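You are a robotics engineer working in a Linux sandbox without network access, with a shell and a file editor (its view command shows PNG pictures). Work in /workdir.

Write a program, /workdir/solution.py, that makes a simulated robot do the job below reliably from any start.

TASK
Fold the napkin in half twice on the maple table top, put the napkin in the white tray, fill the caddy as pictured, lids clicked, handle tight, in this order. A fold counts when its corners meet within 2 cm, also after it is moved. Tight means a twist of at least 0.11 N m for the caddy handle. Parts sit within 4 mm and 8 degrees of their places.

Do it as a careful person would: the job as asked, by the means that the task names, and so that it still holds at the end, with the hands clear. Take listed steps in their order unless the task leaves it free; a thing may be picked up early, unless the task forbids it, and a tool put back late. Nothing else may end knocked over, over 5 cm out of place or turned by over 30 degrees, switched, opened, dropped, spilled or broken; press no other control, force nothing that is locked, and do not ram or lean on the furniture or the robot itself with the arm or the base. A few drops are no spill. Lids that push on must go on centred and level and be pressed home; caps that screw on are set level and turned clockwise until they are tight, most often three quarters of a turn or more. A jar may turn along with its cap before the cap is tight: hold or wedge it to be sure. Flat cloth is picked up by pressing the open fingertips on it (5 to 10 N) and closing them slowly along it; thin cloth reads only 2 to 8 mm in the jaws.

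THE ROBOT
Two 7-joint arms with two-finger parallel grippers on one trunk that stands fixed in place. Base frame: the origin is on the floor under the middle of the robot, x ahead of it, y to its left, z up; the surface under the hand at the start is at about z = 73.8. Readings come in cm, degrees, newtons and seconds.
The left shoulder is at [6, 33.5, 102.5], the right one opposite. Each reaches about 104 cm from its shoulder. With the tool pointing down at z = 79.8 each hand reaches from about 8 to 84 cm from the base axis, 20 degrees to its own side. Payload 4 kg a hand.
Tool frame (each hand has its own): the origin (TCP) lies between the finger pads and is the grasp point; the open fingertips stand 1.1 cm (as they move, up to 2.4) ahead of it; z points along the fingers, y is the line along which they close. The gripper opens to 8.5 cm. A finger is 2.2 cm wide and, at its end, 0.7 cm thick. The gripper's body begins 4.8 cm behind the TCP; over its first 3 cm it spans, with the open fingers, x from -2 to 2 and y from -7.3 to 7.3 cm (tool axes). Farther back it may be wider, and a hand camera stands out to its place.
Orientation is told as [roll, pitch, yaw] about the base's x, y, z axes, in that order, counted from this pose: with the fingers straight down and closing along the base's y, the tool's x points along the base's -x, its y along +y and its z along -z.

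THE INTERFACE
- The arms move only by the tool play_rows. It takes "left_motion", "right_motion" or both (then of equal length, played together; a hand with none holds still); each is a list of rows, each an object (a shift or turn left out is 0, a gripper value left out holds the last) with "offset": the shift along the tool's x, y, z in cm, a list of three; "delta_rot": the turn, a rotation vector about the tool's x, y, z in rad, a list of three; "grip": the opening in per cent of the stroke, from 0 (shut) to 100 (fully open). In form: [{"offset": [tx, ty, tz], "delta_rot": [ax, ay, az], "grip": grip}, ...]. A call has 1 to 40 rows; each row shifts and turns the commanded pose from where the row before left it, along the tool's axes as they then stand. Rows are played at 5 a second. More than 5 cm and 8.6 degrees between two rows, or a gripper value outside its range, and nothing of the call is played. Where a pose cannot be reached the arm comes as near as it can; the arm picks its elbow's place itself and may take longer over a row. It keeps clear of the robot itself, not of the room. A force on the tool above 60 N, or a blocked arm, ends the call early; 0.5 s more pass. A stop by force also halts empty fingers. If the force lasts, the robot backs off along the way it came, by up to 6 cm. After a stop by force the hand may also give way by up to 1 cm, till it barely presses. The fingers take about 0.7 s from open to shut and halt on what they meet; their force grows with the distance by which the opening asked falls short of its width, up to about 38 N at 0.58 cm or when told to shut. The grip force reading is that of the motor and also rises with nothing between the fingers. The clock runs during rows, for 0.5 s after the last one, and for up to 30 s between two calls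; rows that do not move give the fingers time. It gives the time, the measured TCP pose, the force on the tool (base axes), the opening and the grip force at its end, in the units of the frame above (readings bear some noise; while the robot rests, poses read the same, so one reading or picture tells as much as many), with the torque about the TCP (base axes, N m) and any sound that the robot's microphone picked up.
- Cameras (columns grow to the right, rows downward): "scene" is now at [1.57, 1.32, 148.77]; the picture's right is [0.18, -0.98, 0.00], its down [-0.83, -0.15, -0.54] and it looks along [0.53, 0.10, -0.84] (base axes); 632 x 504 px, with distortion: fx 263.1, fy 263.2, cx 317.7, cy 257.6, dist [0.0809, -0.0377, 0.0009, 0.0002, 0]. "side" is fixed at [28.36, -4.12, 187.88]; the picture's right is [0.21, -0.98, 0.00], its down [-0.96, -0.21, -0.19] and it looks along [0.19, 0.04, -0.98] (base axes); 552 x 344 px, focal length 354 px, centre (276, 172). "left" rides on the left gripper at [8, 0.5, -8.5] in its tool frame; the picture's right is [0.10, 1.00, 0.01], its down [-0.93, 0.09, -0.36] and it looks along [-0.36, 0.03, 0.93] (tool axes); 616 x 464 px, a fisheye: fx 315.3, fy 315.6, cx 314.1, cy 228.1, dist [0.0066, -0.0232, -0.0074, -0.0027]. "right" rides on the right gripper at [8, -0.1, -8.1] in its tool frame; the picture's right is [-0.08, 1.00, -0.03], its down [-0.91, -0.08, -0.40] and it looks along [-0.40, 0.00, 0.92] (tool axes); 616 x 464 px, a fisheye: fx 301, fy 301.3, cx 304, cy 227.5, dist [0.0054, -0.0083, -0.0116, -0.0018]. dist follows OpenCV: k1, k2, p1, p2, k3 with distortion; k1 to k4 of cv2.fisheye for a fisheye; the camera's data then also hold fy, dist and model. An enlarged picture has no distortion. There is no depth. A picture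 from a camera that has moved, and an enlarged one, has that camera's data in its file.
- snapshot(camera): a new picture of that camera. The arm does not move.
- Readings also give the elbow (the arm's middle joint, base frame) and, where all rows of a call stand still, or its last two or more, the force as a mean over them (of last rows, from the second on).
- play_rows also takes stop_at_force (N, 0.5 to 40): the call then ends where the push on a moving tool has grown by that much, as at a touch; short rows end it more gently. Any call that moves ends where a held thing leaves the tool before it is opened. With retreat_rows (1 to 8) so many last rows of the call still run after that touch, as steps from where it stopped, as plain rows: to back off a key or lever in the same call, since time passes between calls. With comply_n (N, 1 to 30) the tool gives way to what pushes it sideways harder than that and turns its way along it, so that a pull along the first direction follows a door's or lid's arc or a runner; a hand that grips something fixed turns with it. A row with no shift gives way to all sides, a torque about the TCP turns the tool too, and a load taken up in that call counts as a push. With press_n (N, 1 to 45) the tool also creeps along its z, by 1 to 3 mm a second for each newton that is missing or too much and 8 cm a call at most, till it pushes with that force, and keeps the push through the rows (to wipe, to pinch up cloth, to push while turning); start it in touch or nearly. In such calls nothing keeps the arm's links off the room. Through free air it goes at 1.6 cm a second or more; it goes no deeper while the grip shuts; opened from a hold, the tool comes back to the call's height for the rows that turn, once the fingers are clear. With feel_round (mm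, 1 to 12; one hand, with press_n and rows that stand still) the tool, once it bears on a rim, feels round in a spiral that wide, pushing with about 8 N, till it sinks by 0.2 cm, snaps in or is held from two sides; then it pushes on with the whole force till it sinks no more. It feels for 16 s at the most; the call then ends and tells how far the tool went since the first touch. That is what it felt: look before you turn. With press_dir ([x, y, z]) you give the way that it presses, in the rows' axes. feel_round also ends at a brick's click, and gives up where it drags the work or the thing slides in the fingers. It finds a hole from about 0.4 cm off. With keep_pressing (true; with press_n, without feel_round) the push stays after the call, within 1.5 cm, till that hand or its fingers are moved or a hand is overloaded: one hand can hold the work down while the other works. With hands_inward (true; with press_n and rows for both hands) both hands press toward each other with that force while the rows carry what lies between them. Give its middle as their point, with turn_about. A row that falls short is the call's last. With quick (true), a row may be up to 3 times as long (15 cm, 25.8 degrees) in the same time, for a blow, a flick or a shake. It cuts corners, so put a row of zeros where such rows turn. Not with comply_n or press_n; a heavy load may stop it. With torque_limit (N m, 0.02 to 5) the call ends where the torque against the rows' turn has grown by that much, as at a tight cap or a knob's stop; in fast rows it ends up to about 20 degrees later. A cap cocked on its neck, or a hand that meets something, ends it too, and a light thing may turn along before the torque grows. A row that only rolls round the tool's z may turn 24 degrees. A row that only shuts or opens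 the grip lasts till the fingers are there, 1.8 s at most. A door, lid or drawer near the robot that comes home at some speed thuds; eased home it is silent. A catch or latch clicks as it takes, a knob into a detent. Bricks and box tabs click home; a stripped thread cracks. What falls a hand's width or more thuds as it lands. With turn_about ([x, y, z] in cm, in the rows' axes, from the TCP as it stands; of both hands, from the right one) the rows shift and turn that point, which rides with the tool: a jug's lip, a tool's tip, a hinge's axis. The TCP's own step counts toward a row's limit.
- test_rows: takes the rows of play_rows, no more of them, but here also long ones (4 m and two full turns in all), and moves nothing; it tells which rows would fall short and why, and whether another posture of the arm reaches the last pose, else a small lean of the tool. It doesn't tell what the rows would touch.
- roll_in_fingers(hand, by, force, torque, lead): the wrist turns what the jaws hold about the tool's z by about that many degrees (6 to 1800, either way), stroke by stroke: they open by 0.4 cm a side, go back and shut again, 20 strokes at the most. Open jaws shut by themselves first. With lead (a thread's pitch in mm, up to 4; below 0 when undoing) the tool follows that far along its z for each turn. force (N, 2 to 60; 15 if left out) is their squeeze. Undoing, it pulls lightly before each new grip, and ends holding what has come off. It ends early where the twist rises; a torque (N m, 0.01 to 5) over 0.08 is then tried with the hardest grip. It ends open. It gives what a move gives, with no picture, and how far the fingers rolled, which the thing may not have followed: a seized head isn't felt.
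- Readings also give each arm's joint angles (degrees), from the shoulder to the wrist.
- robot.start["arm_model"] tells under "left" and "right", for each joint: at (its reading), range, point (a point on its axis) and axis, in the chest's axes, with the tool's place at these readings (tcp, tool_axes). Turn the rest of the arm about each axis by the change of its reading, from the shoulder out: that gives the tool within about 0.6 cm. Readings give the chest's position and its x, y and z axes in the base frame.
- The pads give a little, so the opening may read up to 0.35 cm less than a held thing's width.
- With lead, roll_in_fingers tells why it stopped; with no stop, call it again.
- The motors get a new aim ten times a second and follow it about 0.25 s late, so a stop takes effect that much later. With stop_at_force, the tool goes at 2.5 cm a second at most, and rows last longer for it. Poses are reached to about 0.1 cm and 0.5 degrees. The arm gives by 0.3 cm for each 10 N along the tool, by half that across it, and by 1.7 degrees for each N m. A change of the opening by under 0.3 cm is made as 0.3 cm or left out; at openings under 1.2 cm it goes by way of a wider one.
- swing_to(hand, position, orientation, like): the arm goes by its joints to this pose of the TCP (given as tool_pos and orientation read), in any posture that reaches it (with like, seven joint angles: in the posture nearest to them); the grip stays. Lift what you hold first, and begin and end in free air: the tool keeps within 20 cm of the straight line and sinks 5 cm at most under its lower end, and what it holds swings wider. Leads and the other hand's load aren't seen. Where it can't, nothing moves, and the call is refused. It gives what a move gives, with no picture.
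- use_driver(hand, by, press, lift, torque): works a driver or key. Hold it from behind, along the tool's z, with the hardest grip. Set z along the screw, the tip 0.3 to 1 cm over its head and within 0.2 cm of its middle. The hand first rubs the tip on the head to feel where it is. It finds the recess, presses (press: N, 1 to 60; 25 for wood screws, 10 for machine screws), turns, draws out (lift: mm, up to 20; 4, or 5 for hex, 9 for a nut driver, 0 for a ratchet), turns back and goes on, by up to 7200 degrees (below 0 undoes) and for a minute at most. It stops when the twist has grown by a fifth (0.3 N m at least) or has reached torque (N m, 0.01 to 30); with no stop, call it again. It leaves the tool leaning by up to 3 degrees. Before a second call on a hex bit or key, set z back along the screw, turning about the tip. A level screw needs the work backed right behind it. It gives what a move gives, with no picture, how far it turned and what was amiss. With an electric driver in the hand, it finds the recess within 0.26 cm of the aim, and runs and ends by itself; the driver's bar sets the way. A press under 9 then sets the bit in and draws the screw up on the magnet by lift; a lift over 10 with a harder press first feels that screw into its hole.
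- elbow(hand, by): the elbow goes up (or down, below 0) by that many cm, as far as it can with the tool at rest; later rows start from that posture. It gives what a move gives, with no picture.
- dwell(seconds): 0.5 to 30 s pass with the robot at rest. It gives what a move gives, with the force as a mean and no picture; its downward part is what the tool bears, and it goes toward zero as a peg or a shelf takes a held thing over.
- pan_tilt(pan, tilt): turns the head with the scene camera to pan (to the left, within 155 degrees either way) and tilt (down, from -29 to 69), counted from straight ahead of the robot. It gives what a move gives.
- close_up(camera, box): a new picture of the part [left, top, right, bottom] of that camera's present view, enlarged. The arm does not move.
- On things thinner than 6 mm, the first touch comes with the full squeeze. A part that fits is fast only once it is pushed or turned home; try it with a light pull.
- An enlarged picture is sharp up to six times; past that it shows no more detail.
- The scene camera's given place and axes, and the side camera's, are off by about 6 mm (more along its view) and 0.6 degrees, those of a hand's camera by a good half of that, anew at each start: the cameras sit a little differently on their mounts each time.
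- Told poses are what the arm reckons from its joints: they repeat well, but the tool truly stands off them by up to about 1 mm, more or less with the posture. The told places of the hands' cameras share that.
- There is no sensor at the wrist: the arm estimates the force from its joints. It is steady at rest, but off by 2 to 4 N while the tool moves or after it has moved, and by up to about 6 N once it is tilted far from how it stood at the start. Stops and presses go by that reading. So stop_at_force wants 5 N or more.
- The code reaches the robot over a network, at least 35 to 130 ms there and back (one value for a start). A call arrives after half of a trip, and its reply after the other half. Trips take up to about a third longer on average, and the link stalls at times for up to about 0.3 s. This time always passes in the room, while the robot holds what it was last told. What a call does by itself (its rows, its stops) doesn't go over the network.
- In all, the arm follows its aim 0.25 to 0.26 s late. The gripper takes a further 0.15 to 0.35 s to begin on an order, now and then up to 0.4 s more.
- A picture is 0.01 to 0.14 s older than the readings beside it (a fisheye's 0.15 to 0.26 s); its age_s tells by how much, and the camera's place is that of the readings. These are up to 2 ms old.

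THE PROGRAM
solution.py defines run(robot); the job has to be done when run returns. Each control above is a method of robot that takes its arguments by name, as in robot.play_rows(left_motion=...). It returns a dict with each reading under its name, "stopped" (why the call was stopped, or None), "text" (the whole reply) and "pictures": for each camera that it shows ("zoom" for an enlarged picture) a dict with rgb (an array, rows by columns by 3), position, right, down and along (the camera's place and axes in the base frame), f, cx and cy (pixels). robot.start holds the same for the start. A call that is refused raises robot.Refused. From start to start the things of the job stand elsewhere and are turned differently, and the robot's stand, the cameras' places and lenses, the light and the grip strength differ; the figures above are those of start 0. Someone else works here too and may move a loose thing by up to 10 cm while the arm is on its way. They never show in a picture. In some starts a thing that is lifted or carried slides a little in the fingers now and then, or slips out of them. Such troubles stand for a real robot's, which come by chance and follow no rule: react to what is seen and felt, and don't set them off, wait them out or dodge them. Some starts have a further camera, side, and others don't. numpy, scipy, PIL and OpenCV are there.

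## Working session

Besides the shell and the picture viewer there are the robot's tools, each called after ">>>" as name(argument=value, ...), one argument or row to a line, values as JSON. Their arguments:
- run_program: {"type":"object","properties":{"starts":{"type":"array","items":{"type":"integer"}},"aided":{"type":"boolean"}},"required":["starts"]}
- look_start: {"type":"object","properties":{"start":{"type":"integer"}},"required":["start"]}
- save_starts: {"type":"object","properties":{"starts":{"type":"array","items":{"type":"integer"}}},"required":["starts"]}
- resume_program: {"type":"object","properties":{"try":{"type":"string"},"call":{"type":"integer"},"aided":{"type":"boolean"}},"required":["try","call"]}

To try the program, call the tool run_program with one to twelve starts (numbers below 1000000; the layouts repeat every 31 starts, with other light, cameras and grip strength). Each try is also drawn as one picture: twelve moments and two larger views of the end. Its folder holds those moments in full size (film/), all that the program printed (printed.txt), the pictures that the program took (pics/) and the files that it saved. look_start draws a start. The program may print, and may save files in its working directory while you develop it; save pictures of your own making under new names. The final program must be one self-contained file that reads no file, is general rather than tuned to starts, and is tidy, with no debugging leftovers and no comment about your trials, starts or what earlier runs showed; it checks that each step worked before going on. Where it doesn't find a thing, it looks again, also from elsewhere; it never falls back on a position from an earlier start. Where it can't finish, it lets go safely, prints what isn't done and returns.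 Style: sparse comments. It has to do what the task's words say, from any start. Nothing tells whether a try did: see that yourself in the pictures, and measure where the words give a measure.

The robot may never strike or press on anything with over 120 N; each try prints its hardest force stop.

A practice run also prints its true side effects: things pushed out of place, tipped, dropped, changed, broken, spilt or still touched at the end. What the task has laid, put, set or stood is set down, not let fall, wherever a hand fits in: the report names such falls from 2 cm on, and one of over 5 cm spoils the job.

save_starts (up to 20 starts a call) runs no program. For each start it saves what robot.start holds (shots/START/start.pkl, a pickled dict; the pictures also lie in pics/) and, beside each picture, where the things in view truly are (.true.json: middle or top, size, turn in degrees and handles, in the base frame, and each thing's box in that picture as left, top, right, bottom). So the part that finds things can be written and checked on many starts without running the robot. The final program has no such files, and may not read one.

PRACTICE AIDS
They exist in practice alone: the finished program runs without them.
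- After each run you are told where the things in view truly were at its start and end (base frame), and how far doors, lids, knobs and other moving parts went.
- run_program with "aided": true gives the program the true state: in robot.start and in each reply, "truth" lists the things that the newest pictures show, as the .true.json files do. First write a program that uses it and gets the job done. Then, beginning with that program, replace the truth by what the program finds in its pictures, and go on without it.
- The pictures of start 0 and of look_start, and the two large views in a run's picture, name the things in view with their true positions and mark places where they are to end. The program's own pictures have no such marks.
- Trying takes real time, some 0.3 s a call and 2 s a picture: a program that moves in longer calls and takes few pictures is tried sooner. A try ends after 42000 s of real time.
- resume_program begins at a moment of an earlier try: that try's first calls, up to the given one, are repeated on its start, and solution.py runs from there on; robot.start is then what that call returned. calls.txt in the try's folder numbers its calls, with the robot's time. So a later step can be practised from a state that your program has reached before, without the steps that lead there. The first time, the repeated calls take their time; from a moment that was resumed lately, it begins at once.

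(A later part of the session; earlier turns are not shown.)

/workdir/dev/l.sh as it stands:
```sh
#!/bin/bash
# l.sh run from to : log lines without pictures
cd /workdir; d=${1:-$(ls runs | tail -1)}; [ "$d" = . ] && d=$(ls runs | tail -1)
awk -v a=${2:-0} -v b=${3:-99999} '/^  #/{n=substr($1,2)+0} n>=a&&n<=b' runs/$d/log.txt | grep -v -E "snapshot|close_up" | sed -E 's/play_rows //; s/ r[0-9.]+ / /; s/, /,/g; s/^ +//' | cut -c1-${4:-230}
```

```bash
cd /workdir && dev/l.sh 120_start30 24 50 190;  dev/l.sh 120_start30 78 92 190; ls runs/120_start11/film runs/120_start30/pics | grep png | head -50 | tr '\n' ' '
```

```text
#24  t53.0 L [54.82,12.23,85.88] [-0.2,0.4,150.2] F[0.4,0.0,-1.1] g5.24 j[21,40,-4,85,3,55,4] 
#26  t54.0 L [54.77,11.96,83.28] [0.3,-0.4,150.2] F[0.5,-0.9,0.4] g5.24 j[21,43,-4,85,3,53,4] 
#27 {'stop_at_force': 8} t56.5 L [54.84,11.99,78.92] [-0.2,-0.1,150.2] F[-0.1,-0.9,1.2] g5.24 j[21,46,-3,87,4,47,4] 
#28  t58.3 L [54.85,12.0,78.95] [-0.1,-0.1,149.8] F[0.3,-0.9,1.1] g3.55 j[21,46,-3,87,4,47,4] 
#30  t61.4 L [70.74,12.51,85.95] [0.0,0.0,153.1] F[0.3,-0.1,-0.9] g3.55 j[17,62,-2,39,2,80,9] 
#31 {'stop_at_force': 10} t64.5 L [70.8,12.33,80.43] [0.0,0.0,153.1] F[0.3,-0.3,1.1] g3.55 j[17,65,-2,42,2,73,8] 
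#32 {'stop_at_force': 6} t66.0 L [70.87,12.32,80.12] [0.0,0.0,153.1] F[0.3,-0.2,1.8] g3.55 j[17,65,-2,42,2,73,8] stopped in row 5 (left hand): the force on the tool changed by as much as was
PRINT 32 something is in the way where the yellow shaker was to go; trying again
#33 dwell {'seconds': 1.0} t67.6  
#34  t69.1 L [70.76,12.29,91.99] [0.0,-0.1,153.1] F[0.8,0.0,-1.3] g3.55 j[17,60,-2,30,2,90,9] 
#35  t74.4 L [10.23,67.5,107.14] [-0.1,0.1,-97.2] F[-0.2,-1.2,-0.4] g3.55 j[-39,6,49,97,-4,79,7] 
#45  t80.7 L [18.7,60.8,104.19] [0.0,0.4,-111.1] F[-1.7,-1.0,0.8] g0.92 j[-27,-1,39,108,0,72,-3] stopped in row 4 (left hand): the held thing left the tool; the commanded pose is now the mea
#46 dwell {'seconds': 1.0} t82.3  
#47  t84.6 L [18.67,60.82,116.21] [0.1,0.3,-111.0] F[0.7,-0.5,-0.9] g0.0 j[-26,-3,38,87,2,94,-5] 
#48  t86.1 L [10.25,67.75,106.96] [0.0,0.3,-97.0] F[1.6,-1.2,-1.9] g0.0 j[-39,6,50,98,-5,78,7] 
NAP 4 call 83 0.31
strays {'purple shaker': 0,'pink shaker': 1,'blue lid': 1}
#84  t141.2 L [40.61,35.17,85.7] [0.3,-0.1,179.9] F[-0.2,-1.0,-0.8] g5.2 j[2,22,8,121,-5,38,10] 
#86  t142.1 L [40.51,34.97,83.37] [-0.2,0.1,-180.0] F[0.5,-1.2,-0.1] g5.2 j[3,24,8,123,-6,33,9] 
#87 {'stop_at_force': 8} t144.9 L [40.55,35.05,78.87] [0.0,-0.4,-180.0] F[0.8,-1.9,1.2] g5.2 j[1,31,6,125,-7,25,11] 
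#88  t146.7 L [40.55,35.05,78.89] [0.0,-0.3,-180.0] F[0.7,-1.9,1.1] g3.55 j[1,31,6,125,-7,25,11] 
#90  t148.5 L [44.02,32.39,87.9] [-0.1,-0.1,178.2] F[2.4,-0.9,-0.5] g0.0 j[6,22,7,113,-4,44,5] stopped in row 5 (left hand): the held thing left the tool; the commanded pose is now the measu
PRINT 90 stopped in row 5 (left hand): the held thing left the tool; the commanded pose is now the measured one; trying again
#91 dwell {'seconds': 1.0} t150.1  
#92  t151.7 L [44.01,32.38,99.97] [-0.1,0.1,178.2] F[-0.1,-0.5,-1.3] g0.0 j[7,12,8,101,-2,66,3] 
00_0s.png 01_61s.png 02_94s.png 03_142s.png 04_190s.png 05_237s.png 06_364s.png 07_477s.png 08_575s.png 09_638s.png 10_680s.png 11_717s.png 000_left.png 000_right.png 000_scene.png 000_side.png 004_scene.png 005_zoom.png 006_zoom.png 007_zoom.png 008_zoom.png 009_zoom.png 010_zoom.png 011_zoom.png 012_zoom.png 020_left.png 023_left.png 025_left.png 028_left.png 031_left.png 036_left.png 045_scene.png 046_zoom.png 047_zoom.png 048_zoom.png 049_zoom.png 050_zoom.png 051_zoom.png 052_zoom.png 053_zoom.png 060_scene.png 061_zoom.png 062_zoom.png 063_zoom.png 064_zoom.png 065_zoom.png 066_zoom.png 067_zoom.png 068_zoom.png 080_zoom.png 
```

View /workdir/runs/120_start11/film.png

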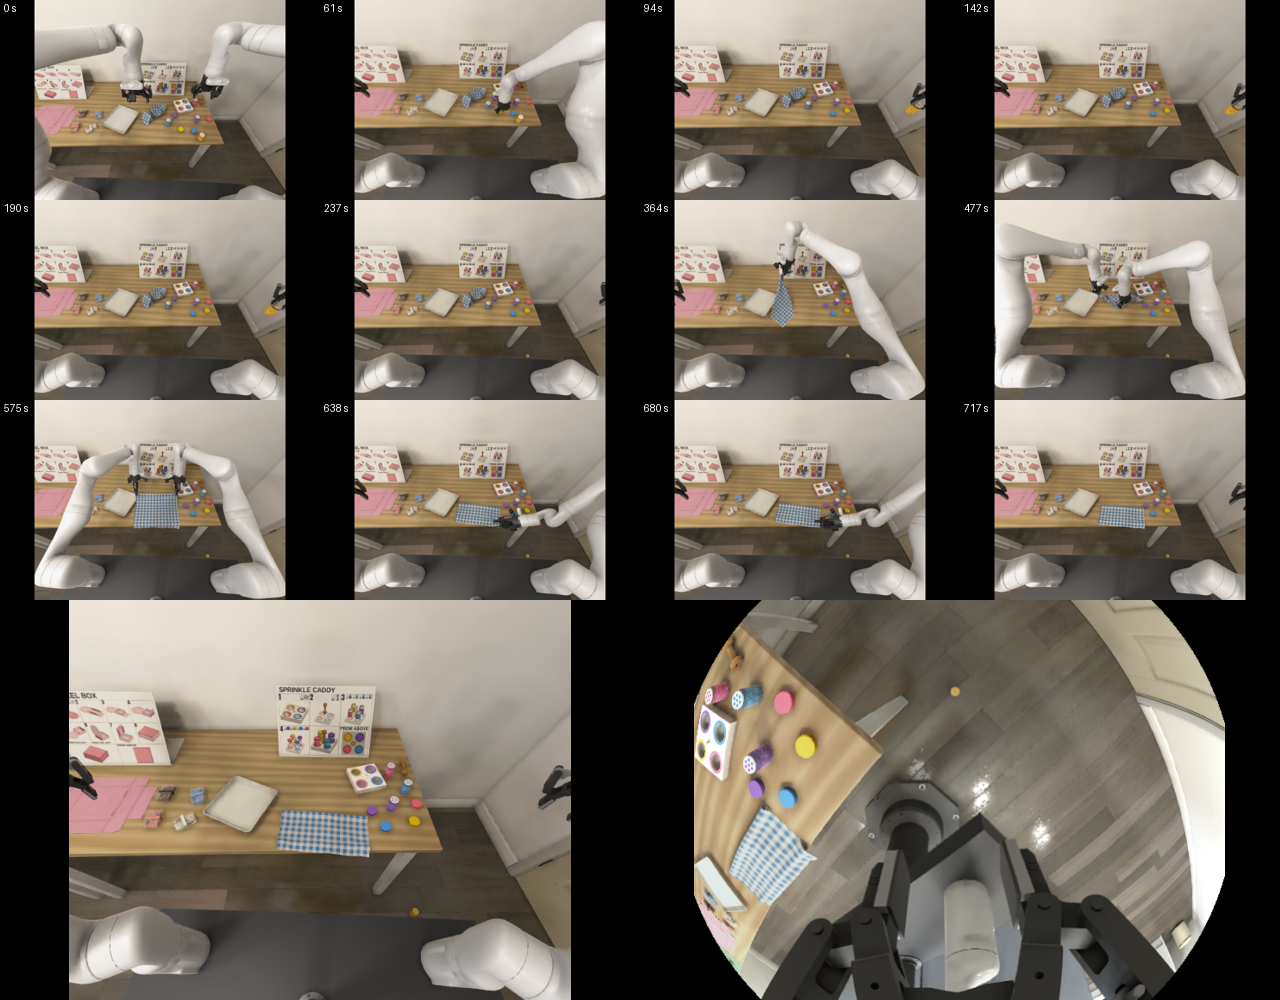

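```bash
cd /workdir && wc src/*.py && cat src/f_parts.py
```

```text
   184    774   6487 src/a_geom.py
   198   1074   9419 src/b_robot.py
   163    950   8065 src/c_sight.py
   256   1623  13024 src/d_find.py
   370   2380  20447 src/e_site.py
   285   1663  15073 src/f_parts.py
   201    911   9117 src/g_caddy.py
   145    960   8202 src/h_cloth.py
   928   6010  52337 src/i_napkin.py
    29    100   1039 src/j_main.py
  2759  16445 143210 total


ALL_ROUND = range(0, 360, 10)
TILTS = range(-40, 41, 5)

Grasp = collections.namedtuple('Grasp', 'width gap tips back')
GRASPS = {'shaker': Grasp(3.6, 5.2, 3., 1.3), 'lying shaker': Grasp(3.6, 5.2, 0.5, 1.3),
          'handle': Grasp(2.75, 4.6, 6.3, 1.6), 'lying handle': Grasp(1.4, 3.2, 0.3, 1.05),
          'lid': Grasp(3.9, 5.2, 0.2, 0.6), 'lying lid': Grasp(3.9, 5.4, 0.7, 1.2),
          'upturned lid': Grasp(3.9, 5.2, 0.2, 0.6)}


def title(name):
    return f'{name[1]} {name[0].split()[-1]}'


class Picker:
    """Picks up, rights and sets down the small parts."""

    def __init__(self, site):
        self.site, self.bot, self.arm = site, site.bot, site.arm
        self.name = self.offset = self.grip_axes = self.grip_yaw = None

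    def grips(self, name, part, tilts=TILTS, skip=(), facing=0.):
        """For each tilt, the best way to hold a part from above."""
        grasp, lying = GRASPS[name[0]], bool(KINDS[name[0]].length)
        if lying:
            yaws, leans = tilted(part.yaw + facing + np.repeat([0, -20, 20], 3), tilts)
            leans += (way(yaws + 90) * np.resize([0, -14, 14], len(yaws))).T
        else:
            yaws, leans = tilted(ALL_ROUND, tilts)
        rise = np.abs(tool(yaws, leans)[:, 2]) @ [1.1, grasp.gap / 2, grasp.back]
        points = at(part.xy, self.site.level(part.foot + grasp.tips)) + np.outer(rise, UP)
        stances = self.site.stances(self.arm, points, tip_reach(grasp.width) - grasp.back, yaws, leans, grasp.gap,
                                    (name, *skip))
        askew = np.abs(wrap(yaws - part.yaw, 180)) * lying
        stances = [stance._replace(cost=stance.cost + more) for stance, more in zip(stances, askew)]
        each = len(stances) // len(tilts)
        return [min(stances[i:i + each], key=lambda stance: stance.cost) for i in range(0, len(stances), each)]

    def chooser(self, name, goal, skip=()):
        """Chooses the grip that suits both the part's place and its goal."""
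        lying = bool(KINDS[name[0]].length)

        def choose(part):
            pairs = [pair for facing in (0, 180)[:1 + lying]
                     for pair in zip(self.grips(name, part, facing=facing), self.grips(name, goal, TILTS, skip, facing))]
            return min(pairs, key=lambda pair: pair[0].cost + (0.3 if lying else 1) * pair[1].cost)[0]
        return choose

    def hover(self, stance, gap=None, height=7.):
        """Go above a pose, higher where something is in the way, and take a picture."""
        site, arm, R = self.site, self.arm, stance.axes
        carried = ([self.name], self.load()) if self.name else ()
        for more in np.arange(0, 8, 1.5):
            pos = arm.within_reach(stance.pos + (height + more) * UP, R)
            if site.clearance(pos[None], R[None], gap or arm.gap, *carried) > 0.8:
                break
        site.travel(arm, pos, R, gap, *carried)
        return self.bot.look(arm.name)

    def approach(self, name, choose):
        """Hover over a part and find it in the hand's picture; search for it and right it where need be."""
        site = self.site
        for _ in range(7):
            state = site.state_of(name) or self.search(name)
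            if state != name:
                self.tip_over(state)
                continue
            view = self.hover(choose(site.parts[name]), GRASPS[name[0]].gap)
            known = site.parts.pop(name)
            seen = site.sight(view, name, known.xy, 2.5, known.foot)
            if not seen:
                site.refuted += [known.xy] * bool(KINDS[name[0]].length and known.score < 1)
            elif name[0] == 'lid' and is_hollow(view, seen.xy, site.level(LID_HEIGHT)):
                site.parts['upturned lid', name[1]] = seen
            else:
                return seen._replace(yaw=known.yaw + wrap(seen.yaw - known.yaw, 180) * bool(KINDS[name[0]].length))
        raise Trouble(f'the {title(name)} is not where it was seen')

    def take(self, name, choose):
        """Grip a part in the way that choose gives for it."""
        self.site.parts[name] = self.approach(name, choose)
        self.grasp(name, choose)

    def grasp(self, name, choose):
        site, arm, grasp, seen = self.site, self.arm, GRASPS[name[0]], self.site.parts[name]
        _, pos, R = choose(seen)
        if angle_between(R, arm.axes) > 12:
            self.hover(Stance(0, pos, R))
        arm.move(pos + 4.5 * UP, R)
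        if arm.move(pos, R, speed=0.5, settle=1, stop_at_force=8) and arm.pos[2] > pos[2] + 0.3:
            arm.shift(6 * UP)
            raise Trouble(f'the fingers met something on their way to the {title(name)}')
        arm.grip(0)
        if abs(arm.gap - grasp.width + 0.1) > 0.4:
            self.let_go(max(grasp.gap, arm.gap + 0.6))
            raise Trouble(f'the fingers missed the {title(name)}')
        if name[0] in FINDERS:
            seen = site.sight(self.bot.look(arm.name), name, seen.xy, 1., seen.foot) or seen
        self.offset = arm.axes.T @ (at(seen.xy, site.level(seen.foot + KINDS[name[0]].mark)) - arm.pos) * [1, 0, 1]
        self.name, self.grip_axes = name, arm.axes
        self.grip_yaw = seen.yaw + wrap(heading(arm.axes[:, 1]) + 90 - seen.yaw, 180)
        del site.parts[name]

    def load(self):
        """The held part as balls in the tool frame."""
        kind = KINDS[self.name[0]]
        if kind.length:
            spots = [at(post, 0) for post in part_posts(self.name, Sighting(np.zeros(2), self.grip_yaw))]
        else:
            spots = [-UP * (kind.height - 1.2), -UP * 0.2]
        return [(*(self.offset + self.grip_axes.T @ spot), kind.radius + 0.2) for spot in spots]

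    def placings(self, mark, spins=ALL_ROUND, skip=(), tip=np.eye(3)):
        """Ways to bring the held part's mark to a point, turned about the upright by each spin."""
        yaws, leans = yaw_and_lean(np.array([turn(UP, spin) @ tip @ self.grip_axes for spin in spins]))
        return self.site.stances(self.arm, mark - tool(yaws, leans) @ self.offset, 0, yaws, leans,
                                 GRASPS[self.name[0]].width + 1, (self.name, *skip))

    def is_holding(self):
        return bool(self.name) and abs(self.arm.gap - GRASPS[self.name[0]].width + 0.1) < 0.6

    def check_hold(self):
        if not self.is_holding():
            raise Trouble(f'the {title(self.name)} slipped out of the fingers')

    def has_slid(self, view):
        self.check_hold()
        mark = self.arm.pos + self.arm.axes @ self.offset
        if self.name[0] == 'lid':
            seen = Sighting(*snap(view, lid_outline(view, mark[:2], mark[2]), mark[:2], 0, mark[2], turns=False))
        else:
            seen = self.site.sight(view, self.name, mark[:2], 1.5, mark[2] - self.site.level(KINDS[self.name[0]].mark))
        log('slid', self.name, seen and (self.arm.axes[:2, :2].T @ (seen.xy - mark[:2]), round(seen.score, 2))) if not seen or norm(seen.xy - mark[:2]) > 0.1 else 0  # DEV
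        return not seen or seen.score < 0.3 or norm(seen.xy - mark[:2]) > 0.18

    def lower(self, stance, above=1.5, force=6):
        """Come down on a pose until the part bears; gives how high above the pose that was."""
        is_borne = self.arm.move(stance.pos + above * UP, stance.axes, speed=0.5, settle=1, stop_at_force=10)
        self.check_hold()
        if not is_borne:
            self.arm.move(stance.pos - 0.5 * UP, stance.axes, speed=0.3, stop_at_force=force)
        return self.arm.pos[2] - stance.pos[2]

    def let_go(self, gap=None, rise=6.):
        arm = self.arm
        arm.grip(gap or GRASPS[self.name[0]].width + 1.1)
        arm.move(arm.within_reach(arm.pos + rise * UP, arm.axes), speed=2.5)
        self.name = None

    def set_down(self, xy, yaws):
        name, site, spins = self.name, self.site, np.subtract(yaws, self.grip_yaw)
        stances = self.placings(at(xy, site.level(KINDS[name[0]].mark)), spins)
        best = np.argmin([stance.cost + 0.02 * abs(wrap(spin)) for stance, spin in zip(stances, spins)])
        _, pos, R = stances[best]
        site.travel(self.arm, self.arm.within_reach(pos + 7 * UP, R), R, None, [name], self.load())
        if self.lower(stances[best]) > 1.1:
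            raise Trouble(f'something is in the way where the {title(name)} was to go')
        site.parts[name] = Sighting(np.array(xy), yaws[best])
        self.let_go()

    def move(self, name, xy, yaws):
        self.take(name, self.chooser(name, Sighting(xy, yaws[0])))
        self.set_down(xy, yaws)

    def free_spot(self, name, wanted):
        """The place with the most room among those that wanted rates well, and the ways a part may face there."""
        site, lying = self.site, bool(KINDS[name[0]].length)
        spots = np.array([site.table.spot(depth, side) for depth in range(4, 42) for side in range(4, 60)])
        far = np.linalg.norm(spots - self.arm.shoulder[:2], axis=1)
        handy = 3 * site.bareness(spots, 3.) - 0.1 * np.maximum(0, 33 - far) - 0.6 * np.maximum(0, far - 68)
        options = []
        for yaw in site.table.yaw + np.arange(0, 180 if lying else 1, 30):
            ends = [(spots + (x, y), radius) for x, y, radius, _ in part_posts(name, Sighting(np.zeros(2), yaw))]
            room = np.min([np.minimum(site.room_at(xy, [name]) - radius, site.table.local(xy).min(1) - 3.5)
                           for xy, radius in ends], axis=0)
            worth = np.minimum(room, 3.5) + 8 * np.minimum(room, 1) + np.min([wanted(xy) for xy, _ in ends], 0) + handy
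            options.append((worth.max(), spots[worth.argmax()], yaw + np.arange(0, 360, 180 if lying else 10)))
        return max(options, key=lambda option: option[0])[1:]

    def side_grip(self, name, part):
        """The slanting grip with which a lying part can be tipped onto its foot."""
        point = at(part.xy, self.site.level(max(1.7, KINDS[name[0]].mark)))
        return self.site.stances(self.arm, point, 1.4, *tilted([part.yaw + 180], [-50]), GRASPS[name[0]].gap, [name])[0]

    def stage(self, name):
        """A clear place and direction for a part in which the side grip is easy."""
        site, options = self.site, []
        for depth, side in itertools.product(range(8, 34, 4), range(10, 60, 4)):
            xy = site.table.spot(depth, side)
            room, far = site.room_at(xy, [name]), max(0, norm(xy - self.arm.shoulder[:2]) - 58)
            for turned in range(-75, 76, 25) if room > 4.5 else ():
                part = Sighting(xy, self.arm.bearing(xy) + turned)
                cramp = 20 * max(0, 6 - room) - 2 * min(room, 11) - min(depth, 12)
                options.append((self.side_grip(name, part).cost + cramp + far, part))
        if not options:
            raise Trouble(f'there is no room to right the {title(name)}')
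        return min(options, key=lambda option: option[0])[1]

    def foot_is_ahead(self, name, part):
        """Look at the end that should be the foot; the handle's has the screw hole."""
        site = self.site
        point = at(part.xy + (7 if name == LYING_HANDLE else -6) * way(part.yaw), site.level(8.5))
        view = self.hover(site.stance(self.arm, point, 0, *tilted([part.yaw + 180], range(-20, 21, 5)), 6.), 6., 0)
        seen = site.sight(view, name, part.xy, 2.5)
        if not seen:
            raise Trouble(f'the {title(name)} is not where it was laid')
        if name == LYING_HANDLE:
            return has_hole(view, at(seen.xy + HANDLE_LENGTH / 2 * way(part.yaw), site.level(HANDLE_RADIUS)))
        return abs(wrap(seen.yaw - part.yaw)) < 90

    def lay_ready(self, name):
        site, stage = self.site, self.stage(name)
        for _ in range(3):
            self.move(name, stage.xy, [stage.yaw] if KINDS[name[0]].length else ALL_ROUND)
            site.parts[name] = stage
            if name[0].endswith('lid') or self.foot_is_ahead(name, stage):
                return
            site.parts[name] = stage._replace(yaw=stage.yaw + 180)
        raise Trouble(f'the foot of the {title(name)} is not to be seen')

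    def tip_over(self, name, is_ready=False):
        """Give a part a quarter turn toward the way it should stand."""
        site, arm, kind = self.site, self.arm, KINDS[name[0]]
        if not kind.tipped:
            raise Trouble(f'the {title(name)} does not lie as it seemed to')
        if not is_ready:
            self.lay_ready(name)
        (self.grasp if is_ready else self.take)(name, functools.partial(self.side_grip, name))
        xy = (arm.pos + arm.axes @ self.offset)[:2]
        upward = turn(at(way(self.grip_yaw + 90), 0), 90)
        spins = ALL_ROUND if kind.length else [0]
        stances = self.placings(at(xy, site.level(kind.length / 2 or kind.radius)), spins, tip=upward)
        stance = stances[np.argmin([stance.cost + 0.05 * abs(wrap(spin)) for stance, spin in zip(stances, spins)])]
        if arm.shift(4.5 * UP, speed=2) or arm.move(stance.pos + 2 * UP, stance.axes):
            raise Trouble(f'the {title(name)} slipped while it was tipped')
        self.lower(stance, force=5)
        arm.grip(max(4., GRASPS[name[0]].gap))
        self.name, tipped = None, (kind.tipped, name[1])
        arm.move(arm.within_reach(arm.pos - 5 * arm.axes[:, 2] + 2 * UP, arm.axes), speed=1.5)
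        site.parts[tipped] = Sighting(xy, self.grip_yaw)
        if tipped == HANDLE:
            site.stood_at = xy
        if KINDS[kind.tipped].tipped:
            self.tip_over(tipped, True)

    def search(self, name):
        """Look for a part with the head's camera, then with the hand's from several places."""
        site = self.site
        site.survey()
        site.add_fallen(site.scene, name, site.table.spot(28, 31), 33)
        for depth, side in ((26, 14), (10, 18), (30, 38), (12, 44)):
            if site.state_of(name):
                break
            point = at(site.table.spot(depth, side), site.level(24))
            view = self.hover(site.stance(self.arm, point, 0, *tilted(ALL_ROUND, TILTS), STROKE), STROKE, 0)
            site.add_sightings(view, point[:2], 22)
            site.add_fallen(view, name, point[:2], 22)
        if not site.state_of(name):
            site.refuted = []
            raise Trouble(f'the {title(name)} is not to be found')
        return site.state_of(name)

    def recover(self):
        """After a mishap: take stock again and set down what is still held."""
        arm, here = self.arm, self.arm.pos
        self.bot.wait(1.)
        if self.name:
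            arm.move(arm.within_reach(here + 12 * UP, arm.axes), speed=2.5)
        self.site.survey()
        if self.name and arm.gap > 0.8:
            self.set_down(*self.free_spot(self.name, lambda spots: -0.1 * np.abs(np.linalg.norm(spots - here[:2], axis=1) - 8)))
        self.name = None

    def persist(self, step, *arguments, tries=6):
        for attempt in range(tries):
            try:
                if attempt:
                    self.recover()
                return step(*arguments)
            except Trouble as trouble:
                if attempt == tries - 1:
                    raise
                print(f'{trouble}; trying again')
```

```bash
cd /workdir && cat src/g_caddy.py src/j_main.py
```

```text
WELL_FLOOR, STUD_REST, LID_SEAT = 0.8, 3., 6.2
THREAD_PITCH, FREE_TURNS = 0.1, 5.2


class Assembly:
    """Builds the caddy: the handle, then the shakers, then their lids."""

    def __init__(self, picker):
        self.picker, self.site, self.bot, self.arm = picker, picker.site, picker.bot, picker.arm
        self.home = self.site.caddy

    def relocate_caddy(self, view):
        site = self.site
        top = site.level(CADDY_HEIGHT)
        caddy = (find_caddy(view, site.caddy.xy, 12, top, within(site.caddy.xy, 2))
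                 or find_caddy(view, site.caddy.xy, 22, top, site.table.in_view))
        if not caddy:
            raise Trouble('the caddy is not in view')
        moved = norm(caddy.xy - site.caddy.xy) + abs(wrap(caddy.yaw - site.caddy.yaw)) / 12
        site.caddy = caddy
        return moved

    def bring(self, goal, skip):
        """Carry the held part over its goal in the caddy, look at both and give the pose that seats it."""
        picker = self.picker
        for _ in range(3):
            stances = picker.placings(goal(), skip=skip)
            best = int(np.argmin([stance.cost for stance in stances]))
            aside = stances[best]._replace(pos=stances[best].pos - 3 * at(unit(stances[best].axes[:2, 0]), 0))
            view = picker.hover(aside, height=7.5)
            if picker.has_slid(view):
                raise Trouble(f'the {title(picker.name)} slid in the fingers')
            if self.relocate_caddy(view) < 1.5:
                return view, lambda mark: picker.placings(mark, [ALL_ROUND[best]], skip)[0]
        raise Trouble('the caddy keeps moving')

    def feel_in(self, stance):
        self.arm.play([{}] * 5, press_n=8, feel_round=3, press_dir=(self.arm.axes.T @ -UP).tolist())
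        self.arm.move(at(self.arm.pos, stance.pos[2] - 0.4), speed=0.3, stop_at_force=6)
        return self.arm.pos[2] - stance.pos[2]

    def mount_handle(self):
        site, picker = self.site, self.picker
        picker.take(HANDLE, lambda part: picker.grips(HANDLE, part, [0])[0])

        def goal():
            return at(site.caddy.xy, site.level(STUD_REST + HANDLE_LENGTH))

        stance = self.bring(goal, ['caddy'])[1](goal())
        if picker.lower(stance, 2.2) > 0.25 and self.feel_in(stance) > 0.25:
            raise Trouble('the handle did not go on the stud')
        picker.name = None
        site.fitted[HANDLE] = CADDY_HEIGHT + HANDLE_LENGTH

    def roll(self, angle, step=23., sink=0., **options):
        count = int(np.ceil(abs(angle) / step)) or 1
        row = {'delta_rot': [0, 0, np.radians(angle) / count], 'offset': [0, 0, sink / count]}
        return self.arm.play([row] * count, **options)

    def wound(self):
        """How far the wrist has rolled clockwise from its middle."""
        return self.arm.side * self.arm.joints[6]

    def regrip_knob(self, wound=-160.):
        """Open, roll the wrist back, and shut again round the knob where the picture shows the caddy."""
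        arm, site = self.arm, self.site
        arm.grip(4.4)
        self.roll(wound - self.wound())
        self.relocate_caddy(self.bot.look(arm.name))
        arm.move(at(site.caddy.xy, site.level(11.2)), tool(yaw_and_lean(arm.axes)[0]))
        arm.grip(0)
        if arm.gap < 2.2:
            self.picker.let_go(4.6)
            raise Trouble('the fingers missed the knob')

    def twist_of(self, angle, step):
        self.roll(angle, step, press_n=6)
        return self.arm.reading('ft_torque')[2]

    def tighten(self):
        """Turn under a light press, which keeps the caddy from turning along; true once the twist is there."""
        twists = [0.]
        while len(twists) < 15 and self.wound() < 105:
            twists.append(self.twist_of(24, 8))
            if twists[-1] > 0.15 and twists[-1] + twists[-2] > 0.36:
                twist = np.mean([self.twist_of(3, 1.5) for _ in range(10)])
                log('twists', np.array(twists), round(twist, 2))  # DEV
                if twist > 0.18:
                    return True
        return False

    def spin_on(self):
        """Run the handle down its thread in long strokes, as long as the caddy does not turn along."""
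        left = 360 * FREE_TURNS
        for _ in range(9):
            before = self.site.caddy.yaw
            self.regrip_knob()
            if left < 20 or abs(wrap(self.site.caddy.yaw - before)) > 15:
                break
            angle = min(left, 155 - self.wound())
            self.arm.play([{'offset': [0, 0, 0.1]}])
            self.roll(angle, sink=THREAD_PITCH * angle / 360)
            left -= angle

    def return_to_knob(self):
        site, picker = self.site, self.picker
        for _ in range(3):
            view = picker.hover(picker.grips(HANDLE, site.caddy._replace(foot=STUD_REST), [0])[0], 4.6)
            if self.relocate_caddy(view) < 0.5:
                break
        if not site.sight(view, HANDLE, site.caddy.xy, 1., STUD_REST - 0.3):
            del site.fitted[HANDLE]
            raise Trouble('the handle is off the stud')
        self.regrip_knob()

    def screw_handle(self):
        if HANDLE in self.site.fitted:
            self.return_to_knob()
        else:
            self.mount_handle()
            self.home = self.site.caddy
            self.spin_on()
        for _ in range(10):
            if self.tighten():
                return self.set_caddy_back()
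            self.regrip_knob()
        self.picker.let_go(4.6)
        raise Trouble('the handle does not get tight')

    def set_caddy_back(self):
        """Where the caddy has turned along, lift it by its handle and set it down as it stood."""
        arm, site, home = self.arm, self.site, self.home
        self.regrip_knob(60.)
        if abs(wrap(site.caddy.yaw - home.yaw)) > 10 or norm(site.caddy.xy - home.xy) > 2:
            pos, R = at(home.xy, arm.pos[2]), turn(UP, home.yaw - site.caddy.yaw) @ arm.axes
            arm.shift(0.5 * UP, speed=0.3)
            arm.move(pos + 0.5 * UP, R, speed=0.6)
            arm.move(pos - 0.3 * UP, R, speed=0.2, stop_at_force=6)
            site.caddy = home
        self.picker.let_go(4.6)

    def seat_shaker(self, colour):
        site, picker, name = self.site, self.picker, ('shaker', colour)
        picker.take(name, picker.chooser(name, Sighting(site.well(colour), 0., foot=WELL_FLOOR)))

        def goal():
            return at(site.well(colour), site.level(WELL_FLOOR + SHAKER_HEIGHT))

        stance = self.bring(goal, [])[1](goal())
        self.arm.move(at(stance.pos, self.arm.pos[2]), stance.axes)
        if picker.lower(stance, 3.) > 0.4 and self.feel_in(stance) > 0.4:
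            raise Trouble(f'the {title(name)} did not go into its well')
        picker.check_hold()
        site.fitted[name] = WELL_FLOOR + SHAKER_HEIGHT
        picker.let_go()

    def set_lid(self, colour):
        site, picker, name, shaker = self.site, self.picker, ('lid', colour), ('shaker', colour)
        picker.take(name, picker.chooser(name, Sighting(site.well(colour), 0., foot=LID_SEAT), [shaker]))
        top = site.level(LID_SEAT + LID_HEIGHT)
        view, seat = self.bring(lambda: at(site.well(colour), top), [shaker])
        seen = site.sight(view, shaker, site.well(colour), 0.6, WELL_FLOOR)
        log('shaker off well', seen and seen.xy - site.well(colour)) if not seen or norm(seen.xy - site.well(colour)) > 0.2 else 0  # DEV
        stance = seat(at(seen.xy if seen else site.well(colour), top))
        self.arm.move(at(stance.pos, self.arm.pos[2]), stance.axes)
        if picker.lower(stance, 2.2, 8) > 0.3 and self.feel_in(stance) > 0.3:
            raise Trouble(f'the {title(name)} does not sit on its shaker')
        picker.check_hold()
        site.fitted[name] = LID_SEAT + LID_HEIGHT
        picker.let_go(rise=2.6)

    def press_lid(self, colour):
        """Press on the lid with the shut fingertips, harder each time, until it clicks."""
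        site, arm = self.site, self.arm
        arm.grip(0)
        R = arm.axes
        pos = at(site.well(colour), site.level(LID_SEAT + LID_HEIGHT)) - tip_reach(0) * R[:, 2]
        pos += R[:, 0] * np.clip(15 * R[2, 0], -1, 1)
        arm.move(pos + 0.4 * UP, R, speed=1.)
        heard = self.bot.clicks
        for force in (22, 34, 45):
            arm.play([{}] * 4, press_n=force, press_dir=(R.T @ -UP).tolist())
            log('press', force, arm.force, arm.gap, arm.pos - pos, self.bot.clicks) if force > 40 else 0  # DEV
            if self.bot.clicks > heard:
                break
        arm.move(pos + 6 * UP, R, speed=2.)
        return self.bot.clicks > heard

    def close_shaker(self, colour):
        heard = self.bot.clicks
        self.set_lid(colour)
        if self.bot.clicks == heard and not self.press_lid(colour):
            raise Trouble(f'the {colour} lid did not click')

    def build(self):
        self.picker.persist(self.screw_handle, tries=8)
        for step in (self.seat_shaker, self.close_shaker):
            for colour in sorted(WELLS, key=lambda colour: -norm(self.site.well(colour) - self.arm.shoulder[:2])):
                self.picker.persist(step, colour)


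def give_up(site):
    """Bring down whatever the hands still hold, and let go of it."""
    for arm in site.bot.arms:
        with contextlib.suppress(Trouble):
            if arm.gap > 0.08 and arm.reading('gripper_force') > 10:
                arm.move(at(arm.pos, min(arm.pos[2], site.level(2.5))), speed=0.5, stop_at_force=6)
                arm.grip(arm.gap + 1.5)
                arm.move(arm.within_reach(arm.pos + 8 * UP, arm.axes), speed=2)


def run(robot):
    site = Site(Bot(robot))
    to_do = ['fold the napkin twice and put it in the tray', 'fill the caddy']
    try:
        site.explore()
        site.feel_table()
        site.calibrate()
        picker = Picker(site)
        Folder(picker).fold_away()
        del to_do[0]
        Assembly(picker).build()
        print('The napkin lies folded in the tray and the caddy is filled.')
    except Exception as trouble:
        print(f'Stopped: {trouble}. Not done: {"; ".join(to_do)}.')
        give_up(site)
    with contextlib.suppress(Trouble):
        site.park()
```

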